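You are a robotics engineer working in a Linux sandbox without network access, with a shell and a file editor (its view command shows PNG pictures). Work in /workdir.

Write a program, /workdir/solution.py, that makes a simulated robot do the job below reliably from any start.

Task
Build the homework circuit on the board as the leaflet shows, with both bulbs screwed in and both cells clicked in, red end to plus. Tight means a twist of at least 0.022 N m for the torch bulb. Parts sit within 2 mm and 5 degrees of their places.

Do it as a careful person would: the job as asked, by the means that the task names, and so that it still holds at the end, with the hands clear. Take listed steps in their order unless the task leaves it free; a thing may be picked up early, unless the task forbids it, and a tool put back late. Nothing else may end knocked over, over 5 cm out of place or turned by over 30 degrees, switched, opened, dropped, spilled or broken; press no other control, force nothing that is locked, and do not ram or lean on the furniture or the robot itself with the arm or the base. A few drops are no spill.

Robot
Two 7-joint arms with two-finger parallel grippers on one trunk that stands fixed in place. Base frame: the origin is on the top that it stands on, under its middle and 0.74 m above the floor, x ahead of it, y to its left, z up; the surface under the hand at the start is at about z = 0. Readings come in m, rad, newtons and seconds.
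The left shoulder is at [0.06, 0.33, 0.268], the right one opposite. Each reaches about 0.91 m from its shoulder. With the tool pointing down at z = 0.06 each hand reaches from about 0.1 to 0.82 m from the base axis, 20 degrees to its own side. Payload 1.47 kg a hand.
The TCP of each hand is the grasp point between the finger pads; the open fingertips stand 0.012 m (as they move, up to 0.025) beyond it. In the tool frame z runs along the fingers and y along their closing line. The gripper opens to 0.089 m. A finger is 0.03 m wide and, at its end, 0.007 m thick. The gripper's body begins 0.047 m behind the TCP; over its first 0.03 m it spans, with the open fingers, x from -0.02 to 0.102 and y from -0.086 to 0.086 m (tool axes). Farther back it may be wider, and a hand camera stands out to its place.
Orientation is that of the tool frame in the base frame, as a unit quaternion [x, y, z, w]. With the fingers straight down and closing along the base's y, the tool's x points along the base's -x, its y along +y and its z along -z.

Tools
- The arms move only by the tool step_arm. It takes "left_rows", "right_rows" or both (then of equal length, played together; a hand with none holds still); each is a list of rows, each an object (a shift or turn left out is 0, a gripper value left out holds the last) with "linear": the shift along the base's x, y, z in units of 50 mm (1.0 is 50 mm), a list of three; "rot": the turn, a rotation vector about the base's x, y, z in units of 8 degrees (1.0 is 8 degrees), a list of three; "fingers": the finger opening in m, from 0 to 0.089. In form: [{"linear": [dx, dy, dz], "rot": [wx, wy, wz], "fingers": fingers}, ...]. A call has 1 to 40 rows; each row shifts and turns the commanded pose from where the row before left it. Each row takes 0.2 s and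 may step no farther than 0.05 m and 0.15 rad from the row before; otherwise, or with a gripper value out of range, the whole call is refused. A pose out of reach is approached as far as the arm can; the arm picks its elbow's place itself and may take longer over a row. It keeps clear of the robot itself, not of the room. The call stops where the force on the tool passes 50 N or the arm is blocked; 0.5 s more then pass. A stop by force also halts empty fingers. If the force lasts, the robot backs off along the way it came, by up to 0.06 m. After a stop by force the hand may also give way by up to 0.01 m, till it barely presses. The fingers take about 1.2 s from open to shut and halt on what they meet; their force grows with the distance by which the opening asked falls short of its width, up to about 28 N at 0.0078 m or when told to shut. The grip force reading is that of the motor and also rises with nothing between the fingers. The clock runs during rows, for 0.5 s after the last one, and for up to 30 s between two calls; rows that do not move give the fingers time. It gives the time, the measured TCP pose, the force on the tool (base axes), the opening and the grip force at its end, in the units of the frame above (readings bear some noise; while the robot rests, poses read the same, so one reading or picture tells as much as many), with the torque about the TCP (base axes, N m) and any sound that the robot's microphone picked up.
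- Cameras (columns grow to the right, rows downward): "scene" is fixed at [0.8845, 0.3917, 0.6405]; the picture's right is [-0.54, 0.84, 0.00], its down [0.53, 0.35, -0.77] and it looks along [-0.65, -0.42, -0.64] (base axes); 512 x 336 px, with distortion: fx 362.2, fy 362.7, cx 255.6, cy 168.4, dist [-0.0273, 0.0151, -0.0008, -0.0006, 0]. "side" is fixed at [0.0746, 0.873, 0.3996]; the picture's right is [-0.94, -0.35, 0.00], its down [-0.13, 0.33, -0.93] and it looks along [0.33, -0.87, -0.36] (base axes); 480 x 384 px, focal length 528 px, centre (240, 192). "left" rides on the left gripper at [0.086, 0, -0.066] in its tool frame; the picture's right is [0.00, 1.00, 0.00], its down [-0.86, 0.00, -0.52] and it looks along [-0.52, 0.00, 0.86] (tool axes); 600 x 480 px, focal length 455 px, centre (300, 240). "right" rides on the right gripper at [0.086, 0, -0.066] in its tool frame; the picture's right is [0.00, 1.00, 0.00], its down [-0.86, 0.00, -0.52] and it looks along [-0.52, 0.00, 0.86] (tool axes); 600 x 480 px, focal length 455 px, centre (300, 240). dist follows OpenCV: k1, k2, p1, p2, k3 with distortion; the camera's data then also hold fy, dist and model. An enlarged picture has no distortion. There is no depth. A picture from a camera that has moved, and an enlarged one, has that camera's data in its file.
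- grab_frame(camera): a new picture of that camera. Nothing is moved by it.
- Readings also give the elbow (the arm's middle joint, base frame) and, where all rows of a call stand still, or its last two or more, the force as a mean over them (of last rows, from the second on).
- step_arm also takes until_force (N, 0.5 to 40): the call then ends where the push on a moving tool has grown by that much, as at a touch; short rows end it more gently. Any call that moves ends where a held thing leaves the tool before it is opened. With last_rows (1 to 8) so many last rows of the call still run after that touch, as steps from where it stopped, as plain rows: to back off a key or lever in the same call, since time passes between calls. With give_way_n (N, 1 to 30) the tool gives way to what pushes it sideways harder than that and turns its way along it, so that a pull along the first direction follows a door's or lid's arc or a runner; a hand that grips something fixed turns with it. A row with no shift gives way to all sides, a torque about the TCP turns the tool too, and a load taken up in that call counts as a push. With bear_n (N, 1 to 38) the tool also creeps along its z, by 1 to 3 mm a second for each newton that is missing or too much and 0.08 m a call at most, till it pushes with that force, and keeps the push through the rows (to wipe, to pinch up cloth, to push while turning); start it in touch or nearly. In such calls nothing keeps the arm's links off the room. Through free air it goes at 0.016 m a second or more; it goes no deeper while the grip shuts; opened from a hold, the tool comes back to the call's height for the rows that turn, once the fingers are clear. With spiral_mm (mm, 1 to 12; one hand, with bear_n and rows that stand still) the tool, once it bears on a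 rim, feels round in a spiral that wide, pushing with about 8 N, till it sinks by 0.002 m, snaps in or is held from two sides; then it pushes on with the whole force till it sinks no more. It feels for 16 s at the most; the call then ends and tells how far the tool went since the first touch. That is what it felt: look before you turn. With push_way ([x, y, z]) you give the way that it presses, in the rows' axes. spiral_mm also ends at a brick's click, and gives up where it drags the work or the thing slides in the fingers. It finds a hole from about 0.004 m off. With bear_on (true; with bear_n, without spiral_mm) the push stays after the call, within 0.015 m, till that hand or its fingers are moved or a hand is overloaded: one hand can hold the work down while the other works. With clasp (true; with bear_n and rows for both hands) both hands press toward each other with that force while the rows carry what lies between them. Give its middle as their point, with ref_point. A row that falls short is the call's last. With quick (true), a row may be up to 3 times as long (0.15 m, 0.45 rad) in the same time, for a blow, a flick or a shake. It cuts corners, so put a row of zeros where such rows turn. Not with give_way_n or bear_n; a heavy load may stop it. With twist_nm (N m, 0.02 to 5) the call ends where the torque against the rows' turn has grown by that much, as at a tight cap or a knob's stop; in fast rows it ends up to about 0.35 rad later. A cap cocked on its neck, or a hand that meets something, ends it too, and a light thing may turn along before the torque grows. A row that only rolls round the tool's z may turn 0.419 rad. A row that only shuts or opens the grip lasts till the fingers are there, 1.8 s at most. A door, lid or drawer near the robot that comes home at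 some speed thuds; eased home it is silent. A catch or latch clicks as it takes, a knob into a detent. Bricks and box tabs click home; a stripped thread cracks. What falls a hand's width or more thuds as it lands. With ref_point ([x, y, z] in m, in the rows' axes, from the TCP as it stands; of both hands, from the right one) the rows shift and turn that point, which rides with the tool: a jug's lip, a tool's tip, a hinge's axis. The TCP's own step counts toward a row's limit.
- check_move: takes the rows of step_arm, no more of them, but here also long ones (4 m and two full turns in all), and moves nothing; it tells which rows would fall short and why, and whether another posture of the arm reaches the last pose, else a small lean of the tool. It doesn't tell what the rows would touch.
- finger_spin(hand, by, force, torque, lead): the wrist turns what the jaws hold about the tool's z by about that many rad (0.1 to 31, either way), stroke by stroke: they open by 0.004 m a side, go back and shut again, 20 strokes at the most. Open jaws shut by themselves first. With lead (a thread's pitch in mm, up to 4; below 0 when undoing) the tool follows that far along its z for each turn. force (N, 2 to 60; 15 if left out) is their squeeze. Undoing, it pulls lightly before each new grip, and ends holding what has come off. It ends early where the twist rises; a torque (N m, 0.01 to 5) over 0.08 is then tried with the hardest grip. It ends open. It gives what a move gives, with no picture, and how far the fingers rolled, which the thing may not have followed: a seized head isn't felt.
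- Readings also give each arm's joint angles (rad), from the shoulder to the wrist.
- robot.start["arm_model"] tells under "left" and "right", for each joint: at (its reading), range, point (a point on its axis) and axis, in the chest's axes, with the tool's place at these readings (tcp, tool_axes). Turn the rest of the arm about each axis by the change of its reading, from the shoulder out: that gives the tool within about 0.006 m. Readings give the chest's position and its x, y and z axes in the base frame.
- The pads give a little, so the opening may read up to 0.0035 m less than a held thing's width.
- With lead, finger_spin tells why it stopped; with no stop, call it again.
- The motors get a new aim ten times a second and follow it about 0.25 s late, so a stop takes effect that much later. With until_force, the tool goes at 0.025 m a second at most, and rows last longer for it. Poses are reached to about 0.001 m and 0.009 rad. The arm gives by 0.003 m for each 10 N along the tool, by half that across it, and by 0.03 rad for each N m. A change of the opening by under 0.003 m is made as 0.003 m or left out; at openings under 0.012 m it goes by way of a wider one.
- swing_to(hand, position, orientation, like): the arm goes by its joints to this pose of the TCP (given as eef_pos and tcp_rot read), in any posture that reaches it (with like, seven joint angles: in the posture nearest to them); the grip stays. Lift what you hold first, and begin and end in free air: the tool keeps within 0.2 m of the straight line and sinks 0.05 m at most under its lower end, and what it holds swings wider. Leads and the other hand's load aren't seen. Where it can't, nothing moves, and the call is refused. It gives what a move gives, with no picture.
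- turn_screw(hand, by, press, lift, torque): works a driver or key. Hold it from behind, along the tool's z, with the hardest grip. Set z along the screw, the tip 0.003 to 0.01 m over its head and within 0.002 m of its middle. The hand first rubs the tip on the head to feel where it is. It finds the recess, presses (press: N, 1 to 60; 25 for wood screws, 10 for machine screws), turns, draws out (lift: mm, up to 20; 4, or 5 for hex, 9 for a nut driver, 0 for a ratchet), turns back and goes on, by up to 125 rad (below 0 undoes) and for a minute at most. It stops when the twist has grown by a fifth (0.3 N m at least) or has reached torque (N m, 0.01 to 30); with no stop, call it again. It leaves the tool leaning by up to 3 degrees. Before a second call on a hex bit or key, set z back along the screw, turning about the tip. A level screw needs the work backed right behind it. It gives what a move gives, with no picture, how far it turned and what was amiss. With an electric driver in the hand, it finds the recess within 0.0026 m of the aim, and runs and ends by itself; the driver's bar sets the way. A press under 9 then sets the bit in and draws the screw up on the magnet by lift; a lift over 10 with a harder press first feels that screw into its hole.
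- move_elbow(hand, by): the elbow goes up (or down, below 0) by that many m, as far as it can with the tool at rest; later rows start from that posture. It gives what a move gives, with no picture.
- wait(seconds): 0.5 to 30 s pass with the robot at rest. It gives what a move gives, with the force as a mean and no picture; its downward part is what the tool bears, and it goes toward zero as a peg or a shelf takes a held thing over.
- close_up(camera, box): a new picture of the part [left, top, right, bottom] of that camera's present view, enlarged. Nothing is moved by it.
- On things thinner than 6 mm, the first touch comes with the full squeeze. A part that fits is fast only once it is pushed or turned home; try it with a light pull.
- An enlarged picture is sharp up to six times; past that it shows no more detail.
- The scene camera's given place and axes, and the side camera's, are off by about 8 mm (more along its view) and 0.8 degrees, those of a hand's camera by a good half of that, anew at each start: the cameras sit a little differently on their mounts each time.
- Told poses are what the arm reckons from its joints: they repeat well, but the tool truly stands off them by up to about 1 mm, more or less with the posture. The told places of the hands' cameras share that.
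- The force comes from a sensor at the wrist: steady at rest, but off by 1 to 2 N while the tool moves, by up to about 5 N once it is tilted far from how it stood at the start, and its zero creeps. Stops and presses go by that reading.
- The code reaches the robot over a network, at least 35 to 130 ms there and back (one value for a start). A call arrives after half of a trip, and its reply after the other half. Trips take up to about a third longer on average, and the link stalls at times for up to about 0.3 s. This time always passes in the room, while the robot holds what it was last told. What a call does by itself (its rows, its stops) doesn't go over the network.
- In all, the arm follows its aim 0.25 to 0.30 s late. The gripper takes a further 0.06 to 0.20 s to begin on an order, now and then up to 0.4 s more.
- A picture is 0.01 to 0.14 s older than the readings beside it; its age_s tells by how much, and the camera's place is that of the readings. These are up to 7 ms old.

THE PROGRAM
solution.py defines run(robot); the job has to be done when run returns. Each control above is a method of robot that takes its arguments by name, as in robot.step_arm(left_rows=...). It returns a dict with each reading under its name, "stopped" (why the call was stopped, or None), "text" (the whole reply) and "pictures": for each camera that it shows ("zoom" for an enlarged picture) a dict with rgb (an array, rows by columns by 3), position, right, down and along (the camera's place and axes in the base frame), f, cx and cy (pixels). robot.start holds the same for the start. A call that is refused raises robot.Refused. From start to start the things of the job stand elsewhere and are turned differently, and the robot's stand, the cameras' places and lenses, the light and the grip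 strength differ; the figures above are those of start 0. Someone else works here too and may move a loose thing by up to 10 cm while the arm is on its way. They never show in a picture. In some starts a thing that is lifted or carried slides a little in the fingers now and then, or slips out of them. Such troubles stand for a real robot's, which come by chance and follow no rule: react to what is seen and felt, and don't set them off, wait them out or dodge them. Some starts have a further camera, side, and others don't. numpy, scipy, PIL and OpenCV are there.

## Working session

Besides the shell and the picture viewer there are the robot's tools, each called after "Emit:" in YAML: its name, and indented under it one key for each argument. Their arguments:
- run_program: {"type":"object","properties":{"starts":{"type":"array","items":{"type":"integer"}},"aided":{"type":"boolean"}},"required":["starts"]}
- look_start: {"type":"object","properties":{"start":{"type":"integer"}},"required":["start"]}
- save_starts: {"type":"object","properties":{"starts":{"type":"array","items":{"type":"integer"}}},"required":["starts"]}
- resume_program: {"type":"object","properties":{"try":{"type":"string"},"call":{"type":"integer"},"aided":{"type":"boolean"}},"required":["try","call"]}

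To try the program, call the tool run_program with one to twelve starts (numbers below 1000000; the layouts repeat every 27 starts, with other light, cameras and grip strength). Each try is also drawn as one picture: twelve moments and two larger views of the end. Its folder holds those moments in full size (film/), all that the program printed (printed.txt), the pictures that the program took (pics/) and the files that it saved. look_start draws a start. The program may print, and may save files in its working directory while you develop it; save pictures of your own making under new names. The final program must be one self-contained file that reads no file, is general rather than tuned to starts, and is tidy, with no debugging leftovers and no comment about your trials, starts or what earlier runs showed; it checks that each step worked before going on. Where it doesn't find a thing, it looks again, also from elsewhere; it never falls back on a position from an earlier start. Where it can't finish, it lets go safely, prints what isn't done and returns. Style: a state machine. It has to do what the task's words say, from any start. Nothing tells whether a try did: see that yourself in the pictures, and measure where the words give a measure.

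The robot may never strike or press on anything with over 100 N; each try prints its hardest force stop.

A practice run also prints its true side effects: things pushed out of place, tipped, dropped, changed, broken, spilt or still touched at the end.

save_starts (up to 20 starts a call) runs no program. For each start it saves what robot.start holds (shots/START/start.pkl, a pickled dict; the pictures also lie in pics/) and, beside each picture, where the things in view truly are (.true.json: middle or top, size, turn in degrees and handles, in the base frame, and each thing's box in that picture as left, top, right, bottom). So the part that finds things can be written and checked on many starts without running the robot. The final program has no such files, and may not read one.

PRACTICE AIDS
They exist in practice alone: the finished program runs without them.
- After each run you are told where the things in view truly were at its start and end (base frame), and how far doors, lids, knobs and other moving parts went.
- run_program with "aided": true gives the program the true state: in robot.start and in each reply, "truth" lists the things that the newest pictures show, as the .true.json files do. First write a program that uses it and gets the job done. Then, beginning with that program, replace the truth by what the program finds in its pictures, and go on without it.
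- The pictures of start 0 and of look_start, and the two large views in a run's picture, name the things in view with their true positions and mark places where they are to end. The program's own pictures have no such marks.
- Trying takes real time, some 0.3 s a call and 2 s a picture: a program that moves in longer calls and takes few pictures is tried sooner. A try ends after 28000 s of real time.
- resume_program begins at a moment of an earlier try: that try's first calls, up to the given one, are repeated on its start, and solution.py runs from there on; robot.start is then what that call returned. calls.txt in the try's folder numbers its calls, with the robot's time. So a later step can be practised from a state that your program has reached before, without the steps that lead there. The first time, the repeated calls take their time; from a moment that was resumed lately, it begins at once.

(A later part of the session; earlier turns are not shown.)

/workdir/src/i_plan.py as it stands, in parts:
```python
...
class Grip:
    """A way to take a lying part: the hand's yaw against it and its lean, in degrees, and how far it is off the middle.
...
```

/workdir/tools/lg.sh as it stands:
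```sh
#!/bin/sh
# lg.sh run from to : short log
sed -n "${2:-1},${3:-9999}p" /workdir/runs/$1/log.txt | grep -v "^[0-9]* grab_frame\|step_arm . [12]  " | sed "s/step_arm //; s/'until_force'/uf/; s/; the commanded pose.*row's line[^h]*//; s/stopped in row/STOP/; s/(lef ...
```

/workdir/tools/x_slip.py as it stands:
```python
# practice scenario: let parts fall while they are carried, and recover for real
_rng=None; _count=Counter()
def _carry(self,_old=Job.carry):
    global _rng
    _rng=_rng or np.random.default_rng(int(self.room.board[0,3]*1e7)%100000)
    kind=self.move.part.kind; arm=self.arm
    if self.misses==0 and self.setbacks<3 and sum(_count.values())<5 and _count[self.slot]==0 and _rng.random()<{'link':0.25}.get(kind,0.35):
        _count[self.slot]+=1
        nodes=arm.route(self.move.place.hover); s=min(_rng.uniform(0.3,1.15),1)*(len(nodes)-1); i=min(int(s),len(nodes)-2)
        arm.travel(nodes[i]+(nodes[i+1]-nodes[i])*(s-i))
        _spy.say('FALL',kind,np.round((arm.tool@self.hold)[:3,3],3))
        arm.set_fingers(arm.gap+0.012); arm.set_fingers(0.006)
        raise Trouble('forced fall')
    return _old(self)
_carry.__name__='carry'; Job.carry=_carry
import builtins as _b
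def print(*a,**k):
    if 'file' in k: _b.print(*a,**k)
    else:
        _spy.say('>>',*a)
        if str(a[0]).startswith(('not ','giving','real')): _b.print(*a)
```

Emit:
run_program:
  starts: [55,56,58,59,64,68,69,74,57,60]
  aided: true

```text
start 55: the program ran to its end; ended at 2880 s after 1793 calls; force stops 0; side effects: none; picture: runs/028_start55/film.png
truly, at the start (base frame, m): blue link middle [0.285, 0.689, 0.008], turned 175.0 degrees; blue link middle [0.327, 0.753, 0.008], turned 59.0 degrees; blue link middle [0.286, 0.634, 0.008], turned 173.0 degrees; blue link middle [0.365, 0.632, 0.008], turned 166.0 degrees; blue link middle [0.144, 0.572, 0.008], turned -48.0 degrees; red switch block middle [0.185, 0.447, 0.014], turned -115.0 degrees; green resistor block middle [0.252, 0.589, 0.011], turned 15.0 degrees; yellow bulb holder middle [0.157, 0.347, 0.013], turned 81.0 degrees; yellow bulb holder middle [0.244, 0.055, 0.013], turned 110.0 degrees; torch bulb middle [0.086, 0.135, 0.007], turned -134.0 degrees; red-tipped cell middle [0.324, 0.021, 0.007], turned -106.0 degrees; torch bulb middle [0.228, 0.117, 0.007], turned -109.0 degrees; red-tipped cell middle [0.251, 0.214, 0.007], turned 111.0 degrees; white plug middle [0.559, 0.01, 0.005], turned 0.0 degrees; bulb and cell rack middle [0.395, 0.177, 0.007], turned -90.0 degrees; green plug middle [0.627, 0.004, 0.005], turned 0.0 degrees
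truly, at the end (base frame, m): blue link middle [0.28, 0.455, 0.02], turned -179.0 degrees; blue link middle [0.35, 0.525, 0.02], turned 0.0 degrees; blue link middle [0.315, 0.35, 0.02], turned -90.0 degrees; blue link middle [0.315, 0.49, 0.02], turned -90.0 degrees; blue link middle [0.351, 0.315, 0.02], turned 0.0 degrees; red switch block middle [0.385, 0.35, 0.026], turned 90.0 degrees; green resistor block middle [0.28, 0.385, 0.023], turned 0.0 degrees; yellow bulb holder middle [0.245, 0.42, 0.025], turned 90.0 degrees; yellow bulb holder middle [0.315, 0.42, 0.025], turned -90.0 degrees; torch bulb middle [0.284, 0.322, 0.019], turned 13.0 degrees; red-tipped cell middle [0.385, 0.42, 0.023], turned -91.0 degrees; torch bulb middle [0.315, 0.42, 0.043], turned 43.0 degrees; red-tipped cell middle [0.385, 0.49, 0.023], turned -90.0 degrees; orange seal ring middle [0.228, 0.82, 0.004], turned -90.0 degrees; steel barrel middle [0.245, 0.915, 0.045], turned -90.0 degrees; rubber buffer middle [0.3, 0.825, 0.007], turned -90.0 degrees
not found: switch
giving up after too many setbacks in a row
not done: the bulb at (-0.070, 0.000) on the board
real 4117 s, 1793 calls, 378 pictures

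start 56: the program ran to its end; ended at 2122 s after 1307 calls; force stops 0; side effects: none; picture: runs/028_start56/film.png
truly, at the start (base frame, m): blue link middle [0.11, 0.207, 0.008], turned 60.0 degrees; blue link middle [0.453, 0.194, 0.008], turned 77.0 degrees; blue link middle [0.146, 0.031, 0.008], turned 177.0 degrees; blue link middle [0.017, 0.223, 0.008], turned 95.0 degrees; blue link middle [0.209, 0.213, 0.008], turned -171.0 degrees; red switch block middle [0.557, -0.281, 0.014], turned 85.0 degrees; green resistor block middle [0.387, 0.232, 0.011], turned 112.0 degrees; yellow bulb holder middle [0.26, -0.346, 0.013], turned -160.0 degrees; yellow bulb holder middle [0.154, -0.253, 0.013], turned -44.0 degrees; torch bulb middle [0.461, 0.087, 0.007], turned -39.0 degrees; red-tipped cell middle [0.308, -0.187, 0.007], turned 90.0 degrees; torch bulb middle [0.296, -0.246, 0.007], turned -96.0 degrees; red-tipped cell middle [0.173, -0.142, 0.007], turned 151.0 degrees; circuit leaflet middle [0.601, -0.023, 0.133], turned -88.0 degrees; wooden push knob middle [0.365, 0.425, 0.017], turned -90.0 degrees; white piston middle [0.34, 0.515, 0.066], turned -90.0 degrees
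truly, at the end (base frame, m): blue link middle [0.28, 0.055, 0.02], turned -180.0 degrees; blue link middle [0.35, 0.125, 0.02], turned 180.0 degrees; blue link middle [0.35, -0.085, 0.02], turned -180.0 degrees; blue link middle [0.315, -0.05, 0.02], turned 90.0 degrees; blue link middle [0.315, 0.09, 0.02], turned -90.0 degrees; red switch block middle [0.385, -0.05, 0.026], turned -90.0 degrees; green resistor block middle [0.28, -0.015, 0.023], turned 0.0 degrees; yellow bulb holder middle [0.315, 0.019, 0.025], turned 90.0 degrees; yellow bulb holder middle [0.245, 0.02, 0.025], turned 90.0 degrees; torch bulb middle [0.332, 0.107, 0.026], turned 162.0 degrees; red-tipped cell middle [0.385, 0.02, 0.023], turned -90.0 degrees; torch bulb middle [0.315, 0.019, 0.043], turned 29.0 degrees; red-tipped cell middle [0.385, 0.09, 0.023], turned -90.0 degrees; steel barrel middle [0.245, 0.515, 0.045], turned -90.0 degrees; red crossbar middle [0.212, 0.87, 0.007], turned -90.0 degrees
giving up after too many setbacks in a row
not done: the bulb at (-0.070, 0.000) on the board
real 2824 s, 1306 calls, 221 pictures

start 58: the program ran to its end; ended at 1722 s after 1068 calls; force stops 0; side effects: none; picture: runs/028_start58/film.png
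truly, at the start (base frame, m): blue link middle [0.195, 0.096, 0.008], turned 9.0 degrees; blue link middle [0.389, 0.133, 0.008], turned 19.0 degrees; blue link middle [0.362, 0.257, 0.008], turned 63.0 degrees; blue link middle [0.283, 0.237, 0.008], turned -106.0 degrees; blue link middle [0.169, -0.027, 0.008], turned 69.0 degrees; red switch block middle [0.175, -0.236, 0.014], turned -160.0 degrees; green resistor block middle [0.306, 0.112, 0.011], turned -47.0 degrees; yellow bulb holder middle [0.439, -0.369, 0.013], turned 170.0 degrees; yellow bulb holder middle [0.153, -0.145, 0.013], turned 7.0 degrees; torch bulb middle [0.311, -0.259, 0.007], turned -120.0 degrees; red-tipped cell middle [0.574, -0.36, 0.007], turned 169.0 degrees; torch bulb middle [0.338, -0.35, 0.012], turned 79.0 degrees; red-tipped cell middle [0.239, -0.386, 0.007], turned 146.0 degrees; bulb and cell rack middle [0.336, -0.347, 0.007], turned -83.0 degrees; circuit leaflet middle [0.589, -0.074, 0.133], turned -81.0 degrees; white plug middle [0.559, -0.49, 0.005], turned 0.0 degrees
truly, at the end (base frame, m): blue link middle [0.35, 0.025, 0.02], turned -179.0 degrees; blue link middle [0.28, -0.045, 0.02], turned 180.0 degrees; blue link middle [0.35, -0.185, 0.02], turned 180.0 degrees; blue link middle [0.315, -0.151, 0.02], turned 90.0 degrees; blue link middle [0.315, -0.01, 0.02], turned 90.0 degrees; red switch block middle [0.385, -0.15, 0.026], turned 90.0 degrees; green resistor block middle [0.28, -0.115, 0.023], turned 180.0 degrees; yellow bulb holder middle [0.245, -0.08, 0.025], turned 89.0 degrees; yellow bulb holder middle [0.315, -0.08, 0.025], turned -91.0 degrees; torch bulb middle [0.315, -0.08, 0.043], turned -26.0 degrees; red-tipped cell middle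 [0.385, -0.01, 0.023], turned -90.0 degrees; torch bulb middle [0.245, -0.08, 0.043], turned 56.0 degrees; red-tipped cell middle [0.385, -0.08, 0.023], turned -90.0 degrees
real 2577 s, 1068 calls, 169 pictures

start 59: the program ran to its end; ended at 1936 s after 1175 calls; force stops 0; side effects: none; picture: runs/028_start59/film.png
truly, at the start (base frame, m): blue link middle [0.429, 0.035, 0.008], turned -91.0 degrees; blue link middle [0.1, -0.085, 0.008], turned 84.0 degrees; blue link middle [0.407, 0.222, 0.008], turned -90.0 degrees; blue link middle [0.137, 0.096, 0.008], turned -179.0 degrees; blue link middle [0.167, 0.036, 0.008], turned -18.0 degrees; red switch block middle [0.262, -0.437, 0.014], turned 143.0 degrees; green resistor block middle [0.195, 0.145, 0.011], turned -102.0 degrees; yellow bulb holder middle [0.211, -0.317, 0.013], turned -12.0 degrees; yellow bulb holder middle [0.103, -0.199, 0.013], turned -58.0 degrees; torch bulb middle [0.197, -0.171, 0.007], turned -18.0 degrees; red-tipped cell middle [0.491, -0.4, 0.007], turned -169.0 degrees; torch bulb middle [0.412, -0.397, 0.007], turned -63.0 degrees; red-tipped cell middle [0.152, -0.131, 0.007], turned -50.0 degrees; circuit leaflet middle [0.597, -0.023, 0.133], turned -82.0 degrees; wooden push knob middle [0.365, 0.325, 0.017], turned -90.0 degrees; bulb and cell rack middle [0.395, -0.323, 0.007], turned -90.0 degrees
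truly, at the end (base frame, m): blue link middle [0.35, -0.185, 0.02], turned 180.0 degrees; blue link middle [0.315, -0.15, 0.02], turned -90.0 degrees; blue link middle [0.28, -0.045, 0.02], turned 180.0 degrees; blue link middle [0.35, 0.025, 0.02], turned 180.0 degrees; blue link middle [0.315, -0.01, 0.02], turned -90.0 degrees; red switch block middle [0.385, -0.15, 0.026], turned -90.0 degrees; green resistor block middle [0.28, -0.115, 0.023], turned -180.0 degrees; yellow bulb holder middle [0.315, -0.081, 0.025], turned -90.0 degrees; yellow bulb holder middle [0.245, -0.08, 0.025], turned 90.0 degrees; torch bulb middle [0.245, -0.08, 0.043], turned 61.0 degrees; red-tipped cell middle [0.385, -0.01, 0.023], turned -90.0 degrees; torch bulb middle [0.315, -0.081, 0.043], turned 9.0 degrees; red-tipped cell middle [0.385, -0.08, 0.023], turned -90.0 degrees
real 2657 s, 1175 calls, 192 pictures

start 64: the program ran to its end; ended at 668 s after 353 calls; force stops 0; side effects: none; picture: runs/028_start64/film.png
truly, at the start (base frame, m): blue link middle [0.411, 0.302, 0.008], turned -164.0 degrees; blue link middle [0.167, -0.048, 0.008], turned 60.0 degrees; blue link middle [0.206, 0.284, 0.008], turned 63.0 degrees; blue link middle [0.474, 0.235, 0.008], turned -116.0 degrees; blue link middle [0.484, 0.38, 0.008], turned 102.0 degrees; red switch block middle [0.229, -0.214, 0.014], turned 8.0 degrees; green resistor block middle [0.312, 0.267, 0.011], turned -124.0 degrees; yellow bulb holder middle [0.138, -0.119, 0.013], turned 41.0 degrees; yellow bulb holder middle [0.294, -0.27, 0.013], turned -59.0 degrees; torch bulb middle [0.424, 0.024, 0.007], turned -19.0 degrees; red-tipped cell middle [0.308, -0.115, 0.007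], turned -64.0 degrees; torch bulb middle [0.395, -0.263, 0.007], turned 106.0 degrees; red-tipped cell middle [0.196, 0.089, 0.007], turned -90.0 degrees; circuit leaflet middle [0.598, -0.027, 0.133], turned -91.0 degrees; wooden push knob middle [0.365, 0.475, 0.017], turned -90.0 degrees; white piston middle [0.34, 0.565, 0.066], turned -90.0 degrees
truly, at the end (base frame, m): blue link middle [0.411, 0.302, 0.008], turned -164.0 degrees; blue link middle [0.167, -0.048, 0.008], turned 60.0 degrees; blue link middle [0.206, 0.284, 0.008], turned 63.0 degrees; blue link middle [0.474, 0.235, 0.008], turned -116.0 degrees; blue link middle [0.484, 0.38, 0.008], turned 102.0 degrees; red switch block middle [0.325, -0.029, 0.028], turned 30.0 degrees; green resistor block middle [0.312, 0.267, 0.011], turned -124.0 degrees; yellow bulb holder middle [0.138, -0.119, 0.013], turned 41.0 degrees; yellow bulb holder middle [0.294, -0.27, 0.013], turned -59.0 degrees; torch bulb middle [0.424, 0.024, 0.007], turned -19.0 degrees; red-tipped cell middle [0.308, -0.115, 0.007], turned -64.0 degrees; torch bulb middle [0.395, -0.263, 0.007], turned 106.0 degrees; red-tipped cell middle [0.196, 0.089, 0.007], turned -90.0 degrees; steel barrel middle [0.245, 0.565, 0.045], turned -90.0 degrees
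giving up after too many setbacks in a row
not done: the switch at (0.070, -0.070) on the board
not done: the resistor at (-0.035, -0.035) on the board
not done: the holder at (0.000, 0.000) on the board
not done: the holder at (-0.070, 0.000) on the board
not done: the link at (0.035, 0.105) on the board
not done: the link at (0.000, 0.070) on the board
not done: the link at (-0.035, 0.035) on the board
not done: the link at (0.000, -0.070) on the board
not done: the link at (0.035, -0.105) on the board
not done: the cell at (0.070, 0.000) on the board
not done: the cell at (0.070, 0.070) on the board
not done: the bulb at (0.000, 0.000) on the board
not done: the bulb at (-0.070, 0.000) on the board
real 1173 s, 353 calls, 62 pictures

start 68: the program ran to its end; ended at 1632 s after 1001 calls; force stops 0; side effects: none; picture: runs/028_start68/film.png
truly, at the start (base frame, m): blue link middle [0.396, 0.861, 0.008], turned -95.0 degrees; blue link middle [0.249, 0.768, 0.008], turned 74.0 degrees; blue link middle [0.141, 0.54, 0.008], turned -164.0 degrees; blue link middle [0.19, 0.723, 0.008], turned 148.0 degrees; blue link middle [0.434, 0.585, 0.008], turned -103.0 degrees; red switch block middle [0.54, 0.31, 0.014], turned 156.0 degrees; green resistor block middle [0.148, 0.813, 0.011], turned -6.0 degrees; yellow bulb holder middle [0.265, 0.168, 0.013], turned -180.0 degrees; yellow bulb holder middle [0.299, 0.323, 0.013], turned 162.0 degrees; torch bulb middle [0.164, 0.457, 0.007], turned -103.0 degrees; red-tipped cell middle [0.187, 0.336, 0.007], turned -166.0 degrees; torch bulb middle [0.434, 0.405, 0.007], turned -78.0 degrees; red-tipped cell middle [0.283, 0.12, 0.007], turned 47.0 degrees; orange seal ring middle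 [0.228, 0.92, 0.004], turned -90.0 degrees; white plug middle [0.559, 0.11, 0.005], turned 0.0 degrees; bulb and cell rack middle [0.395, 0.277, 0.007], turned -90.0 degrees
truly, at the end (base frame, m): blue link middle [0.351, 0.625, 0.02], turned 0.0 degrees; blue link middle [0.316, 0.59, 0.02], turned 90.0 degrees; blue link middle [0.315, 0.449, 0.02], turned -90.0 degrees; blue link middle [0.28, 0.555, 0.02], turned 0.0 degrees; blue link middle [0.35, 0.415, 0.02], turned 0.0 degrees; red switch block middle [0.385, 0.45, 0.026], turned 90.0 degrees; green resistor block middle [0.28, 0.485, 0.023], turned 0.0 degrees; yellow bulb holder middle [0.315, 0.52, 0.025], turned 91.0 degrees; yellow bulb holder middle [0.245, 0.52, 0.025], turned -89.0 degrees; torch bulb middle [0.288, 0.509, 0.019], turned -36.0 degrees; red-tipped cell middle [0.385, 0.59, 0.023], turned -90.0 degrees; torch bulb middle [0.315, 0.52, 0.043], turned 48.0 degrees; red-tipped cell middle [0.385, 0.52, 0.023], turned -90.0 degrees
giving up after too many setbacks in a row
not done: the bulb at (-0.070, 0.000) on the board
real 2324 s, 1001 calls, 197 pictures

start 69: the program ran to its end; ended at 1636 s after 968 calls; force stops 0; side effects: none; picture: runs/028_start69/film.png
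truly, at the start (base frame, m): blue link middle [0.35, 0.128, 0.008], turned 155.0 degrees; blue link middle [0.363, 0.199, 0.008], turned -67.0 degrees; blue link middle [0.241, 0.104, 0.008], turned -13.0 degrees; blue link middle [0.159, -0.083, 0.008], turned 133.0 degrees; blue link middle [0.105, 0.154, 0.008], turned -175.0 degrees; red switch block middle [0.169, -0.445, 0.014], turned 134.0 degrees; green resistor block middle [0.1, -0.023, 0.011], turned -167.0 degrees; yellow bulb holder middle [0.092, -0.175, 0.013], turned 14.0 degrees; yellow bulb holder middle [0.342, -0.237, 0.013], turned 1.0 degrees; torch bulb middle [0.387, -0.336, 0.012], turned -34.0 degrees; red-tipped cell middle [0.078, -0.072, 0.007], turned 163.0 degrees; torch bulb middle [0.2, -0.261, 0.007], turned -144.0 degrees; red-tipped cell middle [0.515, -0.336, 0.007], turned -36.0 degrees; circuit leaflet middle [0.575, -0.029, 0.133], turned -87.0 degrees; bulb and cell rack middle [0.378, -0.332, 0.007], turned -81.0 degrees; wooden push knob middle [0.365, 0.325, 0.017], turned -90.0 degrees
truly, at the end (base frame, m): blue link middle [0.315, -0.01, 0.02], turned 90.0 degrees; blue link middle [0.35, 0.025, 0.02], turned 0.0 degrees; blue link middle [0.35, -0.185, 0.02], turned -180.0 degrees; blue link middle [0.28, -0.045, 0.02], turned 1.0 degrees; blue link middle [0.315, -0.15, 0.02], turned 90.0 degrees; red switch block middle [0.385, -0.15, 0.026], turned -90.0 degrees; green resistor block middle [0.28, -0.115, 0.023], turned 0.0 degrees; yellow bulb holder middle [0.315, -0.08, 0.025], turned -90.0 degrees; yellow bulb holder middle [0.245, -0.08, 0.025], turned -91.0 degrees; torch bulb middle [0.245, -0.08, 0.043], turned -125.0 degrees; red-tipped cell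 middle [0.385, -0.01, 0.023], turned -90.0 degrees; torch bulb middle [0.315, -0.08, 0.043], turned 30.0 degrees; red-tipped cell middle [0.385, -0.08, 0.023], turned -90.0 degrees; pillar block middle [0.325, 0.722, 0.013], turned 0.0 degrees
real 2484 s, 967 calls, 152 pictures

start 74: the program ran to its end; ended at 2766 s after 1701 calls; force stops 0; side effects: none; picture: runs/028_start74/film.png
truly, at the start (base frame, m): blue link middle [0.334, 0.212, 0.008], turned -95.0 degrees; blue link middle [0.26, 0.23, 0.008], turned 63.0 degrees; blue link middle [0.161, 0.085, 0.008], turned 120.0 degrees; blue link middle [0.124, 0.22, 0.008], turned -129.0 degrees; blue link middle [0.313, 0.319, 0.008], turned -30.0 degrees; red switch block middle [0.212, -0.167, 0.014], turned -10.0 degrees; green resistor block middle [0.453, 0.266, 0.011], turned 132.0 degrees; yellow bulb holder middle [0.294, -0.242, 0.013], turned -16.0 degrees; yellow bulb holder middle [0.159, -0.281, 0.013], turned -25.0 degrees; torch bulb middle [0.179, -0.02, 0.007], turned 138.0 degrees; red-tipped cell middle [0.302, -0.146, 0.007], turned 18.0 degrees; torch bulb middle [0.443, -0.311, 0.007], turned -157.0 degrees; red-tipped cell middle [0.272, -0.302, 0.007], turned 68.0 degrees; wooden push knob middle [0.365, 0.425, 0.017], turned -90.0 degrees; white piston middle [0.34, 0.515, 0.066], turned -90.0 degrees; rubber buffer middle [0.3, 0.425, 0.007], turned -90.0 degrees
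truly, at the end (base frame, m): blue link middle [0.28, 0.055, 0.02], turned 0.0 degrees; blue link middle [0.311, 0.09, 0.028], turned 89.0 degrees; blue link middle [0.315, -0.05, 0.02], turned -90.0 degrees; blue link middle [0.35, -0.085, 0.02], turned 0.0 degrees; blue link middle [0.35, 0.125, 0.02], turned 180.0 degrees; red switch block middle [0.385, -0.05, 0.026], turned -90.0 degrees; green resistor block middle [0.28, -0.015, 0.023], turned 0.0 degrees; yellow bulb holder middle [0.315, 0.02, 0.025], turned 91.0 degrees; yellow bulb holder middle [0.245, 0.02, 0.025], turned 90.0 degrees; torch bulb middle [0.315, 0.02, 0.043], turned 34.0 degrees; red-tipped cell middle [0.385, 0.02, 0.023], turned -90.0 degrees; torch bulb middle [0.443, -0.311, 0.007], turned -157.0 degrees; red-tipped cell middle [0.385, 0.09, 0.023], turned -90.0 degrees; steel barrel middle [0.245, 0.515, 0.045], turned -90.0 degrees; red crossbar middle [0.212, 0.87, 0.007], turned -90.0 degrees; pillar block middle [0.325, 0.822, 0.013], turned 0.0 degrees
giving up after too many setbacks in a row
not done: the bulb at (-0.070, 0.000) on the board
real 3705 s, 1701 calls, 271 pictures

start 57: the program ran to its end; ended at 2426 s after 1394 calls; force stops 0; side effects: none; picture: runs/028_start57/film.png
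truly, at the start (base frame, m): blue link middle [0.558, 0.244, 0.008], turned 107.0 degrees; blue link middle [0.403, 0.165, 0.008], turned 102.0 degrees; blue link middle [0.148, -0.04, 0.008], turned 106.0 degrees; blue link middle [0.21, 0.173, 0.008], turned 61.0 degrees; blue link middle [0.16, -0.12, 0.008], turned 179.0 degrees; red switch block middle [0.129, -0.188, 0.014], turned 71.0 degrees; green resistor block middle [0.204, 0.097, 0.011], turned 151.0 degrees; yellow bulb holder middle [0.51, -0.35, 0.013], turned 21.0 degrees; yellow bulb holder middle [0.289, -0.457, 0.013], turned -129.0 degrees; torch bulb middle [0.434, -0.216, 0.007], turned -164.0 degrees; red-tipped cell middle [0.221, -0.389, 0.007], turned 48.0 degrees; torch bulb middle [0.195, -0.215, 0.007], turned 110.0 degrees; red-tipped cell middle [0.335, -0.298, 0.009], turned 162.0 degrees; bulb and cell rack middle [0.397, -0.321, 0.007], turned -86.0 degrees; circuit leaflet middle [0.571, -0.057, 0.133], turned -91.0 degrees; wooden push knob middle [0.365, 0.325, 0.017], turned -90.0 degrees
truly, at the end (base frame, m): blue link middle [0.558, 0.244, 0.008], turned 107.0 degrees; blue link middle [0.35, 0.025, 0.02], turned 0.0 degrees; blue link middle [0.159, -0.061, 0.009], turned -60.0 degrees; blue link middle [0.387, 0.139, 0.008], turned -30.0 degrees; blue link middle [0.138, -0.102, 0.009], turned 159.0 degrees; red switch block middle [0.385, -0.15, 0.026], turned -90.0 degrees; green resistor block middle [0.28, -0.115, 0.023], turned -180.0 degrees; yellow bulb holder middle [0.245, -0.08, 0.025], turned 90.0 degrees; yellow bulb holder middle [0.315, -0.08, 0.025], turned 90.0 degrees; torch bulb middle [0.321, -0.229, 0.008], turned -50.0 degrees; red-tipped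 cell middle [0.221, -0.389, 0.007], turned 48.0 degrees; torch bulb middle [0.195, -0.215, 0.007], turned 110.0 degrees; red-tipped cell middle [0.335, -0.298, 0.009], turned 162.0 degrees
giving up after too many setbacks in a row
not done: the link at (0.000, 0.070) on the board
not done: the link at (-0.035, 0.035) on the board
not done: the link at (0.000, -0.070) on the board
not done: the link at (0.035, -0.105) on the board
not done: the cell at (0.070, 0.000) on the board
not done: the cell at (0.070, 0.070) on the board
not done: the bulb at (0.000, 0.000) on the board
not done: the bulb at (-0.070, 0.000) on the board
real 3582 s, 1392 calls, 227 pictures

start 60: the program ran to its end; ended at 2214 s after 1258 calls; force stops 0; side effects: none; picture: runs/028_start60/film.png
truly, at the start (base frame, m): blue link middle [0.339, 0.318, 0.008], turned -167.0 degrees; blue link middle [0.551, 0.264, 0.008], turned 153.0 degrees; blue link middle [0.173, 0.258, 0.008], turned 80.0 degrees; blue link middle [0.444, 0.374, 0.008], turned 167.0 degrees; blue link middle [0.128, 0.142, 0.008], turned 134.0 degrees; red switch block middle [0.148, 0.053, 0.014], turned 162.0 degrees; green resistor block middle [0.416, 0.189, 0.011], turned 155.0 degrees; yellow bulb holder middle [0.254, -0.167, 0.013], turned -9.0 degrees; yellow bulb holder middle [0.08, -0.145, 0.013], turned 123.0 degrees; torch bulb middle [0.556, -0.303, 0.007], turned 88.0 degrees; red-tipped cell middle [0.171, -0.377, 0.007], turned 120.0 degrees; torch bulb middle [0.232, -0.25, 0.007], turned -110.0 degrees; red-tipped cell middle [0.159, -0.166, 0.007], turned 7.0 degrees; circuit leaflet middle [0.571, -0.035, 0.133], turned -91.0 degrees; wooden push knob middle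 [0.365, 0.425, 0.017], turned -90.0 degrees; rubber buffer middle [0.3, 0.425, 0.007], turned -90.0 degrees
truly, at the end (base frame, m): blue link middle [0.35, 0.125, 0.02], turned 0.0 degrees; blue link middle [0.35, -0.085, 0.02], turned 180.0 degrees; blue link middle [0.315, -0.05, 0.02], turned -90.0 degrees; blue link middle [0.315, 0.09, 0.02], turned 89.0 degrees; blue link middle [0.28, 0.055, 0.02], turned -180.0 degrees; red switch block middle [0.385, -0.05, 0.026], turned -90.0 degrees; green resistor block middle [0.28, -0.015, 0.023], turned 0.0 degrees; yellow bulb holder middle [0.315, 0.02, 0.025], turned -89.0 degrees; yellow bulb holder middle [0.245, 0.02, 0.025], turned -89.0 degrees; torch bulb middle [0.245, 0.02, 0.043], turned -124.0 degrees; red-tipped cell middle [0.385, 0.09, 0.023], turned -90.0 degrees; torch bulb middle [0.315, 0.02, 0.043], turned -150.0 degrees; red-tipped cell middle [0.385, 0.02, 0.023], turned -90.0 degrees; steel barrel middle [0.245, 0.515, 0.045], turned -90.0 degrees
real 3354 s, 1258 calls, 191 pictures
```

```bash
cd /workdir; cat > tools/story.sh <<'E'
#!/bin/sh
# story.sh RUN [from [to]]
grep -n "== approach\|>>\|FALL" /workdir/runs/$1/log.txt | awk -F: -v a=${2:-0} -v b=${3:-99999} '$1>=a && $1<=b' | sed "s/Grip(yaw=/(/; s/ lean=//; s/ offset=//; s/, shallow=False//; s/, shallow=True/,S/; s/, room=0.0045//; s/, room=0.0028/,n/; s/== approach t=[0-9]* //; s/left/l/; s/right (/r (/; s/; the commanded.*//; s/  */ /g; s/-> \[.*//" | grep -v "forced fall\|has slipped out" | cut -c1-${W:-130}
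E
chmod +x tools/story.sh; for r in 64 68 56; do echo "--- $r"; tools/story.sh 028_start$r | awk '/FALL/{f=1} f' | tail -32 | uniq -f1 -c | sed 's/^ *1 //'; done
```

```text
--- 64
--- 68
380:FALL link [0.36 0.442 0.078]
402:link l (90,36,-0.007,n) TABLE cost 3.1 [0.36 0.445 0.021] 
422:link l (90,36,0.007,n) TABLE cost 2.5 [0.3 0.34 0.009] 
455:link l (180,-15,0.0) slot cost 2.2 [0.154 0.53 0.008] 
490:cell l (180,0,0.0) slot cost 1.4 [0.283 0.121 0.007] 
534:cell l (0,-30,0.0) TABLE cost 3.9 [0.186 0.337 0.007] 
546:>> grasp: the cell did not come up with the hand: stopped in row 6 (l hand): the held thing left the tool
563:cell l (0,-30,0.0) TABLE cost 3.9 [0.186 0.338 0.007] 
576:FALL cell [0.16 0.581 0.062]
598:cell l (0,0,0.0) slot cost 2.0 [0.161 0.58 0.007] 
655:bulb l (180,55,0.0) slot cost 5.5 [0.168 0.454 0.007] 
667:FALL bulb [0.303 0.532 0.11 ]
689:bulb l (0,30,0.0) TABLE cost 4.0 [0.439 0.406 0.007] 
709:bulb l (180,50,0.0) slot cost 2.1 [0.34 0.7 0.007] 
     10 751:>> there is no way yet to fill the bulb at (-0.070, 0.000) on the board
856:>> giving up after too many setbacks in a row
858:>> not done: the bulb at (-0.070, 0.000) on the board
859:>> real 2324 s, 1001 calls, 197 pictures
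--- 56
235:holder l (0,0,0.0) slot cost 0.5 [ 0.241 -0.173 0.008] 
270:link r (180,0,0.0) slot cost 0.4 [0.146 0.031 0.008] 
282:FALL link [0.21 0.078 0.073]
307:link l (0,0,0.0) slot cost 0.6 [0.453 0.194 0.008] 
343:link r (180,-15,0.0) slot cost 1.4 [0.209 0.213 0.008] 
380:link r (0,-15,0.0) slot cost 1.8 [0.11 0.207 0.008] 
392:FALL link [0.19 0.161 0.058]
415:link r (0,0,0.0) slot cost 0.4 [0.188 0.16 0.008] 
450:link l (180,-30,0.0) slot cost 3.9 [0.016 0.222 0.008] 
486:link l (270,36,0.007,n) TABLE cost 2.9 [0.16 0.116 0.008] 
500:FALL link [0.162 0.074 0.067]
524:link l (270,-24,-0.007,n) TABLE cost 2.3 [ 0.156 -0.001 0.009] 
557:link r (0,0,0.0) slot cost 0.5 [0.17 0.064 0.008] 
596:cell l (0,0,0.0) slot cost 1.0 [ 0.308 -0.188 0.007] 
640:cell l (0,0,0.0) slot cost 1.1 [ 0.173 -0.142 0.007] 
684:bulb l (180,50,0.0) slot cost 2.3 [0.459 0.081 0.007] 
696:FALL bulb [0.348 0.058 0.075]
721:bulb l (180,0,0.0) TABLE cost 0.7 [ 0.301 -0.249 0.007] 
741:bulb r (180,50,0.0) slot cost 2.5 [ 0.3 -0.161 0.007] 
     10 785:>> there is no way yet to fill the bulb at (-0.070, 0.000) on the board
915:>> giving up after too many setbacks in a row
917:>> not done: the bulb at (-0.070, 0.000) on the board
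918:>> real 2824 s, 1306 calls, 221 pictures
```

```bash
cd /workdir && for r in 64 55 57 74; do echo "--- $r"; tools/story.sh 028_start$r | grep -v "not done" | tail -38 | uniq -f1 -c | sed 's/^ *1 //'; done
```

```text
--- 64
54:switch l (0,0,0.006) slot cost 0.8 [ 0.23 -0.215 0.008] 
60:>> approach: there is no room for the fingers at the switch
63:switch l (180,-15,0.0) slot cost 1.4 [ 0.228 -0.216 0.008] 
      2 90:>> insert: the switch did not go into its place
120:switch l (180,0,0.0) slot cost 0.4 [ 0.24 -0.11 0.008] 
      2 147:>> insert: the switch did not go into its place
177:switch l (180,0,0.0) slot cost 1.4 [ 0.24 -0.11 0.008] 
      2 204:>> insert: the switch did not go into its place
234:switch l (180,30,0.0) slot cost 1.5 [ 0.24 -0.11 0.008] 
      2 261:>> insert: the switch did not go into its place
286:>> carry: the l arm did not get to where it was sent: stopped (left hand): the held thing left the tool
305:>> giving up after too many setbacks in a row
320:>> real 1173 s, 353 calls, 62 pictures
--- 55
175:resistor l (180,-15,0.0) slot cost 1.9 [0.254 0.59 0.008] 
210:holder r (0,-30,0.006) slot cost 1.7 [0.245 0.056 0.008] 
246:holder l (90,-24,-0.011,n) TABLE cost 4.3 [0.158 0.348 0.008] 
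267:holder l (180,-30,0.0) slot cost 2.1 [0.22 0.6 0.008] 
305:>> there is no way yet to fill the switch at (0.070, -0.070) on the board
349:switch l (0,30,0.0) slot cost 2.6 [0.108 0.532 0.008] 
384:link l (180,0,0.006) slot cost 0.9 [0.329 0.753 0.008] 
421:link l (180,0,0.0) slot cost 0.8 [0.367 0.632 0.008] 
433:FALL link [0.349 0.548 0.078]
455:link l (0,0,0.0) slot cost 0.8 [0.341 0.667 0.008] 
490:link l (180,-15,0.0) slot cost 1.7 [0.286 0.69 0.008] 
526:link l (0,0,0.0) slot cost 1.6 [0.287 0.635 0.008] 
538:FALL link [0.341 0.44 0.079]
560:link l (90,0,-0.004,S,n) TABLE cost 3.9 [0.339 0.465 0.028] 
595:link l (0,0,0.0) slot cost 1.7 [0.316 0.609 0.008] 
632:link l (180,0,0.0) slot cost 2.1 [0.146 0.574 0.008] 
667:cell l (0,0,0.0) slot cost 2.0 [0.325 0.021 0.007] 
681:FALL cell [0.322 0.129 0.033]
704:cell l (0,0,0.0) slot cost 2.0 [0.32 0.132 0.007] 
714:>> the fingers did not get hold of the cell
732:cell l (180,0,0.0) slot cost 1.2 [0.294 0.055 0.007] 
776:cell l (180,0,0.0) slot cost 4.1 [0.252 0.215 0.007] 
819:bulb l (180,60,0.0) slot cost 3.5 [0.09 0.131 0.007] 
832:FALL bulb [0.32 0.34 0.101]
885:bulb r (180,0,0.0) TABLE cost 0.7 [0.234 0.114 0.007] 
905:bulb l (180,55,0.0) slot cost 2.6 [0.28 0.24 0.007] 
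     10 948:>> there is no way yet to fill the bulb at (-0.070, 0.000) on the board
1111:>> giving up after too many setbacks in a row
1114:>> real 4117 s, 1793 calls, 378 pictures
--- 57
429:holder r (0,0,0.0) slot cost 1.6 [ 0.287 -0.458 0.008] 
      2 456:>> insert: the holder did not go into its place
486:holder l (0,0,0.0) slot cost 0.3 [ 0.28 -0.26 0.008] 
522:holder l (105,-12,-0.011,n) TABLE cost 3.6 [ 0.453 -0.204 0.008] 
527:>> the holder is not where it was
543:holder l (285,36,0.011,n) TABLE cost 3.6 [ 0.454 -0.204 0.008] 
556:FALL holder [ 0.285 -0.242 0.059]
577:holder r (90,-24,-0.011,n) TABLE cost 6.2 [ 0.287 -0.243 0.009] 
582:>> the holder is not where it was
597:holder r (90,24,0.011,n) TABLE cost 7.3 [ 0.286 -0.243 0.009] 
636:holder l (180,-15,0.0) slot cost 1.4 [ 0.223 -0.267 0.008] 
673:link r (180,0,0.0) slot cost 0.4 [0.209 0.174 0.008] 
      2 701:>> insert: the link did not go into its place
731:link r (0,0,0.0) slot cost 0.4 [0.26 0.1 0.008] 
      2 758:>> insert: the link did not go into its place
789:link r (180,30,0.0) slot cost 1.5 [0.402 0.167 0.008] 
816:>> insert: the link did not go into its place
843:link l (0,0,0.0) slot cost 0.4 [ 0.16 -0.118 0.008] 
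860:>> carry: the l arm did not get to where it was sent: stopped (left hand): the held thing left the tool
879:link l (180,0,0.0) slot cost 0.6 [ 0.146 -0.039 0.008] 
893:FALL link [ 0.312 -0.009 0.075]
915:link l (90,0,0.0,n) TABLE cost 1.0 [ 0.287 -0.028 0.021] 
936:link l (0,0,0.0) slot cost 0.7 [0.28 0.1 0.008] 
948:>> grasp: the link did not come up with the hand: stopped in row 5 (l hand): the held thing left the tool
969:link r (0,0,0.0) slot cost 0.5 [0.28 0.1 0.008] 
      2 998:>> insert: the link did not go into its place
1029:link r (0,0,0.0) slot cost 0.4 [0.28 0.1 0.008] 
      2 1056:>> insert: the link did not go into its place
1087:link r (0,-30,0.0) slot cost 1.4 [0.28 0.1 0.008] 
      2 1114:>> insert: the link did not go into its place
1144:>> giving up after too many setbacks in a row
1155:>> real 3582 s, 1392 calls, 227 pictures
--- 74
604:link r (0,-15,0.0) slot cost 2.1 [0.124 0.22 0.008] 
607:>> approach: there is no clear way for the arm
610:link r (180,30,0.0) slot cost 2.7 [0.124 0.22 0.008] 
647:cell l (180,0,0.0) slot cost 1.1 [ 0.302 -0.147 0.007] 
653:>> the cell is not where it was
668:cell l (0,0,0.0) slot cost 1.0 [ 0.326 -0.22 0.007] 
712:cell l (180,0,0.0) slot cost 1.4 [ 0.273 -0.303 0.007] 
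756:bulb r (0,0,0.0) TABLE cost 1.1 [ 0.174 -0.024 0.007] 
777:bulb r (180,50,0.0) slot cost 2.4 [0.16 0.039 0.007] 
819:>> there is no way yet to fill the bulb at (-0.070, 0.000) on the board
826:bulb r (345,-12,-0.007,n) TABLE cost 7.1 [ 0.44 -0.308 0.007] 
831:>> approach: there is no room for the fingers at the bulb
834:bulb r (330,-24,0.0,n) TABLE cost 9.3 [ 0.44 -0.308 0.007] 
843:>> the fingers did not get hold of the bulb
862:bulb l (330,-24,0.0,n) TABLE cost 12.7 [ 0.44 -0.308 0.007] 
871:>> the fingers did not get hold of the bulb
890:bulb l (330,-24,0.0,n) TABLE cost 16.8 [ 0.44 -0.308 0.007] 
899:>> the fingers did not get hold of the bulb
938:bulb l (330,-24,0.0,n) TABLE cost 20.8 [ 0.44 -0.308 0.007] 
946:>> the fingers did not get hold of the bulb
962:bulb l (330,-24,0.0,n) TABLE cost 24.8 [ 0.44 -0.308 0.007] 
971:>> the fingers did not get hold of the bulb
987:bulb l (330,-24,0.0,n) TABLE cost 28.8 [ 0.44 -0.308 0.007] 
996:>> the fingers did not get hold of the bulb
1012:bulb l (330,-24,0.0,n) TABLE cost 32.8 [ 0.44 -0.308 0.007] 
1021:>> the fingers did not get hold of the bulb
1038:bulb l (330,-24,0.0,n) TABLE cost 36.8 [ 0.44 -0.308 0.007] 
1046:>> the fingers did not get hold of the bulb
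1063:bulb l (330,-24,0.0,n) TABLE cost 40.7 [ 0.44 -0.308 0.007] 
1071:>> the fingers did not get hold of the bulb
1088:bulb r (345,-12,-0.007,n) TABLE cost 16.1 [ 0.44 -0.308 0.007] 
1093:>> approach: there is no room for the fingers at the bulb
1096:bulb l (330,-24,0.0,n) TABLE cost 44.7 [ 0.44 -0.308 0.007] 
1105:>> the fingers did not get hold of the bulb
1126:bulb l (330,-24,0.0,n) TABLE cost 48.8 [ 0.44 -0.308 0.007] 
1135:>> the fingers did not get hold of the bulb
1154:>> giving up after too many setbacks in a row
1157:>> real 3705 s, 1701 calls, 271 pictures
```

```bash
cd /workdir && grep calibrated runs/028_start*/log.txt | sed 's/array//g; s/  */ /g; s/runs.028_start//; s/.log.txt: calibrated//' | cut -c1-230; W=190 tools/lg.sh 028_start64 63 106
```

```text
55 [0.3157 0.4204 0.012 ] -0.26 [(([-1.1, 6.2, 0.6]), ([ 0.11, -0.07, 0.1 ])), (([0.4, 0.3, 4.4]), ([0. , 0.41, 0.1 ]))] [0.4 0.5 0.5 0.2 0.1 0.3]
55 [0.3159 0.4203 0.012 ] -0.26 [(([-1.3, 6.4, 0.7]), ([ 0.15, -0.05, 0.07])), (([0.4, 0.3, 4.3]), ([0. , 0.42, 0.09]))] [0.4 0.5 0.4 0.2 0.2 0.3 0.5 0.4 0.4]
56 [0.3149 0.0195 0.012 ] 0.11 [(([0.6, 1.9, 7.8]), ([ 0.01, -0.06, -0.09])), (([-2. , 2.2, -5.4]), ([-0.29, -0.09, 0.2 ]))] [0.4 0.5 0.4 0.4 0.4 0.4]
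56 [0.315 0.0193 0.012 ] -0.02 [(([0.6, 2.2, 7.8]), ([ 0.04, -0.06, 0.04])), (([-2. , 2.4, -5.4]), ([-0.27, -0.09, 0.33]))] [0.4 0.4 0.4 0.4 0.4 0.4 0.3 0.6 0.7 0.4 0.4 0.5]
57 [ 0.3149 -0.0786 0.012 ] 0.2 [(([-2.4, 4.4, -1.8]), ([-0.08, -0.19, -0.33])), (([ -0.8, 0. , -18.7]), ([ 0.48, -0.41, 0.29]))] [0.3 0.6 0.4 0.9 1.2]
57 [ 0.3139 -0.0795 0.012 ] 0.08 [(([-2. , 4.7, -1.7]), ([-0.06, -0.18, -0.25])), (([ -1.3, 1.4, -18. ]), ([ 0.33, -0.4 , 0.52]))] [1. 1.7 1.2 1.8 1.4 2.4 2.7 2.6 2.4 3.4 3.9]
58 [ 0.3153 -0.0802 0.012 ] -0.44 [(([-1.8, -0.1, 2.8]), ([-0.42, 0.18, -0.14])), (([-2.1, 0.8, 9.1]), ([0.35, 0.08, 0.1 ]))] [0.2 0.1 0.2 0.3 0.4 0.4]
58 [ 0.3154 -0.0803 0.012 ] -0.27 [(([-2. , -0.5, 2.8]), ([-0.46, 0.2 , -0.31])), (([-3.1, 0.8, 9.2]), ([ 0.39, 0.17, -0.06]))] [0.1 0.1 0.2 0.4 0.4 0.4 0.6 0.4 0.3 0.5 0.9 0.9]
59 [ 0.3153 -0.0795 0.012 ] -0.25 [(([-0.1, 1.6, 1.2]), ([ 0.31, 0.05, -0.52])), (([ 6., -3., -2.]), ([-0.22, 0.68, 0.59]))] [0.5 0.9 0.4 0.8 0.8 0.7]
59 [ 0.3154 -0.0796 0.012 ] -0.1 [(([-1. , 1.9, 1.1]), ([ 0.36, 0.13, -0.69])), (([ 5.5, -3.4, -1.9]), ([-0.28, 0.74, 0.46]))] [0.4 0.7 0.3 0.8 0.7 0.5 0.8 0.6 1.4 1.1 1.2 0.8]
60 [0.3143 0.0192 0.012 ] 0.05 [(([ 4.3, 2.6, -5.4]), ([-0.31, 0.03, -0.01])), (([ 2.3, -1.1, 4.3]), ([ 0.13, 0.44, -0.08]))] [0.4 0.5 0.4 0.1 0.5 0.5]
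60 [0.3146 0.0193 0.012 ] -0.14 [(([ 5.4, 2.3, -5.4]), ([-0.35, -0.08, 0.14])), (([ 2.5, -1.2, 4.4]), ([0.13, 0.42, 0.09]))] [0.4 0.5 0.5 0.1 0.5 0.5 0.5 0.6 1.2 0.5 1. 0.6]
64 [0.3153 0.07 0.012 ] 0.2 [(([ -4.9, 1.6, -14.6]), ([ 0.09, -0.43, 0.35])), (([ 0.3, -2.3, -7.9]), ([-0.1 , -0.08, -0.4 ]))] [0.4 0.4 0.4 0.5 0.4 0.6]
64 [0.3151 0.0697 0.012 ] 0.09 [(([ -4.1, 1.5, -14.7]), ([ 0.08, -0.49, 0.46])), (([ 0.1, -2.9, -7.8]), ([-0.17, -0.06, -0.31]))] [0.4 0.5 0.5 0.7 0.7 0.8 0.6 1. 0.8 0.8 0.7 1.3]
68 [0.3148 0.5197 0.012 ] -0.13 [(([-5.3, 0.5, 1.9]), ([-0.28, -0.13, 0.06])), (([-2.3, 0.2, 11.4]), ([ 0.24, 0. , -0.25]))] [0.3 0.4 0.5 0.4 0.2]
68 [0.3148 0.5203 0.012 ] -0.09 [(([-6. , 0.7, 1.8]), ([-0.26, -0.06, 0.02])), (([-2.5, 0.3, 11.8]), ([ 0.26, 0.02, -0.3 ]))] [0.2 0.2 0.2 0.7 0.6 0.3 0.4 0.4]
69 [ 0.3148 -0.0804 0.012 ] 0.07 [(([ 0.9, 2.9, -3.2]), ([-0.02, 0.18, 0.12])), (([-3.4, -0.5, 0.1]), ([-0.25, 0.54, 0.06]))] [0.2 0.2 0.2 0.3 0.4 0.3]
69 [ 0.3151 -0.0804 0.012 ] 0.04 [(([ 0.7, 2.6, -3.1]), ([-0.06, 0.21, 0.14])), (([-4.2, -1. , 0.3]), ([-0.31, 0.62, 0.08]))] [0.3 0.2 0.2 0.5 0.4 0.3 0.7 0.8 0.6 0.6 0.7 0.4]
74 [0.315 0.0189 0.012 ] -0.3 [(([-4. , 1. , 1.3]), ([-0.14, -0.28, 0.14])), (([ 0.7, -1.9, 10.1]), ([ 0.12, -0.08, -0.14]))] [0.5 0.5 0.5 0.4 0.3 0.4]
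74 [0.3149 0.0192 0.012 ] -0.22 [(([-5. , 0.3, 1.4]), ([-0.22, -0.2 , 0.07])), (([ 0.6, -2.3, 10.2]), ([ 0.07, -0.09, -0.22]))] [0.5 0.5 0.5 0.5 0.4 0.5 0.5 0.6 0.7 1. 1.1 0.6]
== approach t=321 switch left G(180, -15, 0.0, room=0.0045) slot cost 1.4 [ 0.228 -0.216  0.008] -> [ 0.385 -0.     0.02 ]
   part switch hits 105/120 sure 0.88 moved [0.3 0.5 0. ] [-0.  -0.  -0.4] err [-0.4 -1.  -0.5] yaw 7.7/8.0
== grasp t=335
163 l 15 {uf: 4.0} [0.2297, -0.2149, 0.0306] F [0.2, -0.1, -0.1] gap 0.0274 0.1 
168 l 7  [0.2294, -0.2146, 0.0861] F [0.0, -0.1, -0.3] gap 0.018 24.7 
== carry t=354
== align t=364
   part switch hits 70/98 sure 0.71 moved [ 0.5  0.2 -0. ] [ 0.  0. -0.] err [-0.8 -0.4 -0.2] yaw -90.0/-90.0
   part switch hits 73/98 sure 0.74 moved [-0.6  0.2 -0.8] [0.  0.1 0. ] err [-0.8  0.6 -1. ] yaw -90.0/-90.0
   board share 0.93 n 165 moved [-0.7 -0.9 -0.2] [ 0.05 -0.05  0.04]
173 l 11 {uf: 4.0} [0.3847, 0.0005, 0.0601] F [0.1, 0.1, -0.2] gap 0.018 25.0 
   part switch hits 70/98 sure 0.71 moved [ 0.4  0.2 -0. ] [ 0.  0. -0.] err [-0.4 -1.1  0.1] yaw -90.0/-90.0
   part switch hits 73/98 sure 0.74 moved [-0.7  0.1 -0.8] [0.  0.3 0. ] err [-0.4  0.  -0.7] yaw -90.0/-90.0
   board share 0.92 n 119 moved [-0.5 -0.8 -0.2] [ 0.07 -0.11  0.06]
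176 l 2 {uf: 4.0} [0.3846, -0.0013, 0.057] F [0.0, 0.1, -0.2] gap 0.018 24.7 
== insert t=380
177 l 19 {uf: 4.0} [0.3846, -0.0017, 0.0429] F [0.2, 0.4, 0.6] gap 0.018 24.4 STOP 18 forcehe tool got
178 l 3 {'bear_n': 6, 'spiral_mm': 4, 'push_way': [0, 0, -1]} [0.3852, -0.0013, 0.0426] F [-8.0, 0.2, 5.2] gap 0.018 25.0  the left tool went since the first touch: [0.0004, 0.0005, -0.0003]
>> insert: the switch did not go into its place
== recover t=431
179 l 4  [0.3889, -0.0003, 0.0718] F [0.4, 0.2, -0.5] gap 0.018 24.5 
== carry t=435
== align t=436
   part switch hits 69/98 sure 0.70 moved [-0.5 -0.1 -0. ] [ 0. -0. -0.] err [ 0.2 -0.3  0.2] yaw -90.0/-90.0
   part switch hits 71/98 sure 0.72 moved [-0.6 -0.1 -0.4] [ 0.  -1.1 -0. ] err [ 0.1 -0.2 -0.1] yaw -90.0/-90.0
   board share 0.94 n 169 moved [-0.5 -0.9  0. ] [ 0.06 -0.07  0.06]
183 l 11 {uf: 4.0} [0.3842, -0.0002, 0.0605] F [0.0, -0.2, -0.3] gap 0.018 24.6 
   part switch hits 68/99 sure 0.69 moved [-0.6 -0.1 -0. ] [ 0. -0. -0.] err [-0.7 -0.5  0.1] yaw -90.0/-90.0
   part switch hits 67/98 sure 0.68 moved [-1.1 -0.1 -0.6] [ 0.  -0.7 -0. ] err [-0.7  0.1 -0.5] yaw -90.0/-90.0
   board share 0.92 n 119 moved [-0.5 -0.8 -0.2] [ 0.05 -0.11  0.07]
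186 l 2 {uf: 4.0} [0.3842, -0.0023, 0.0571] F [0.4, 0.1, -0.3] gap 0.018 25.6 
== insert t=451
187 l 19 {uf: 4.0} [0.3848, -0.0018, 0.0524] F [0.0, -0.2, 0.0] gap 0.018 25.7 STOP 8 forcehe tool got
```

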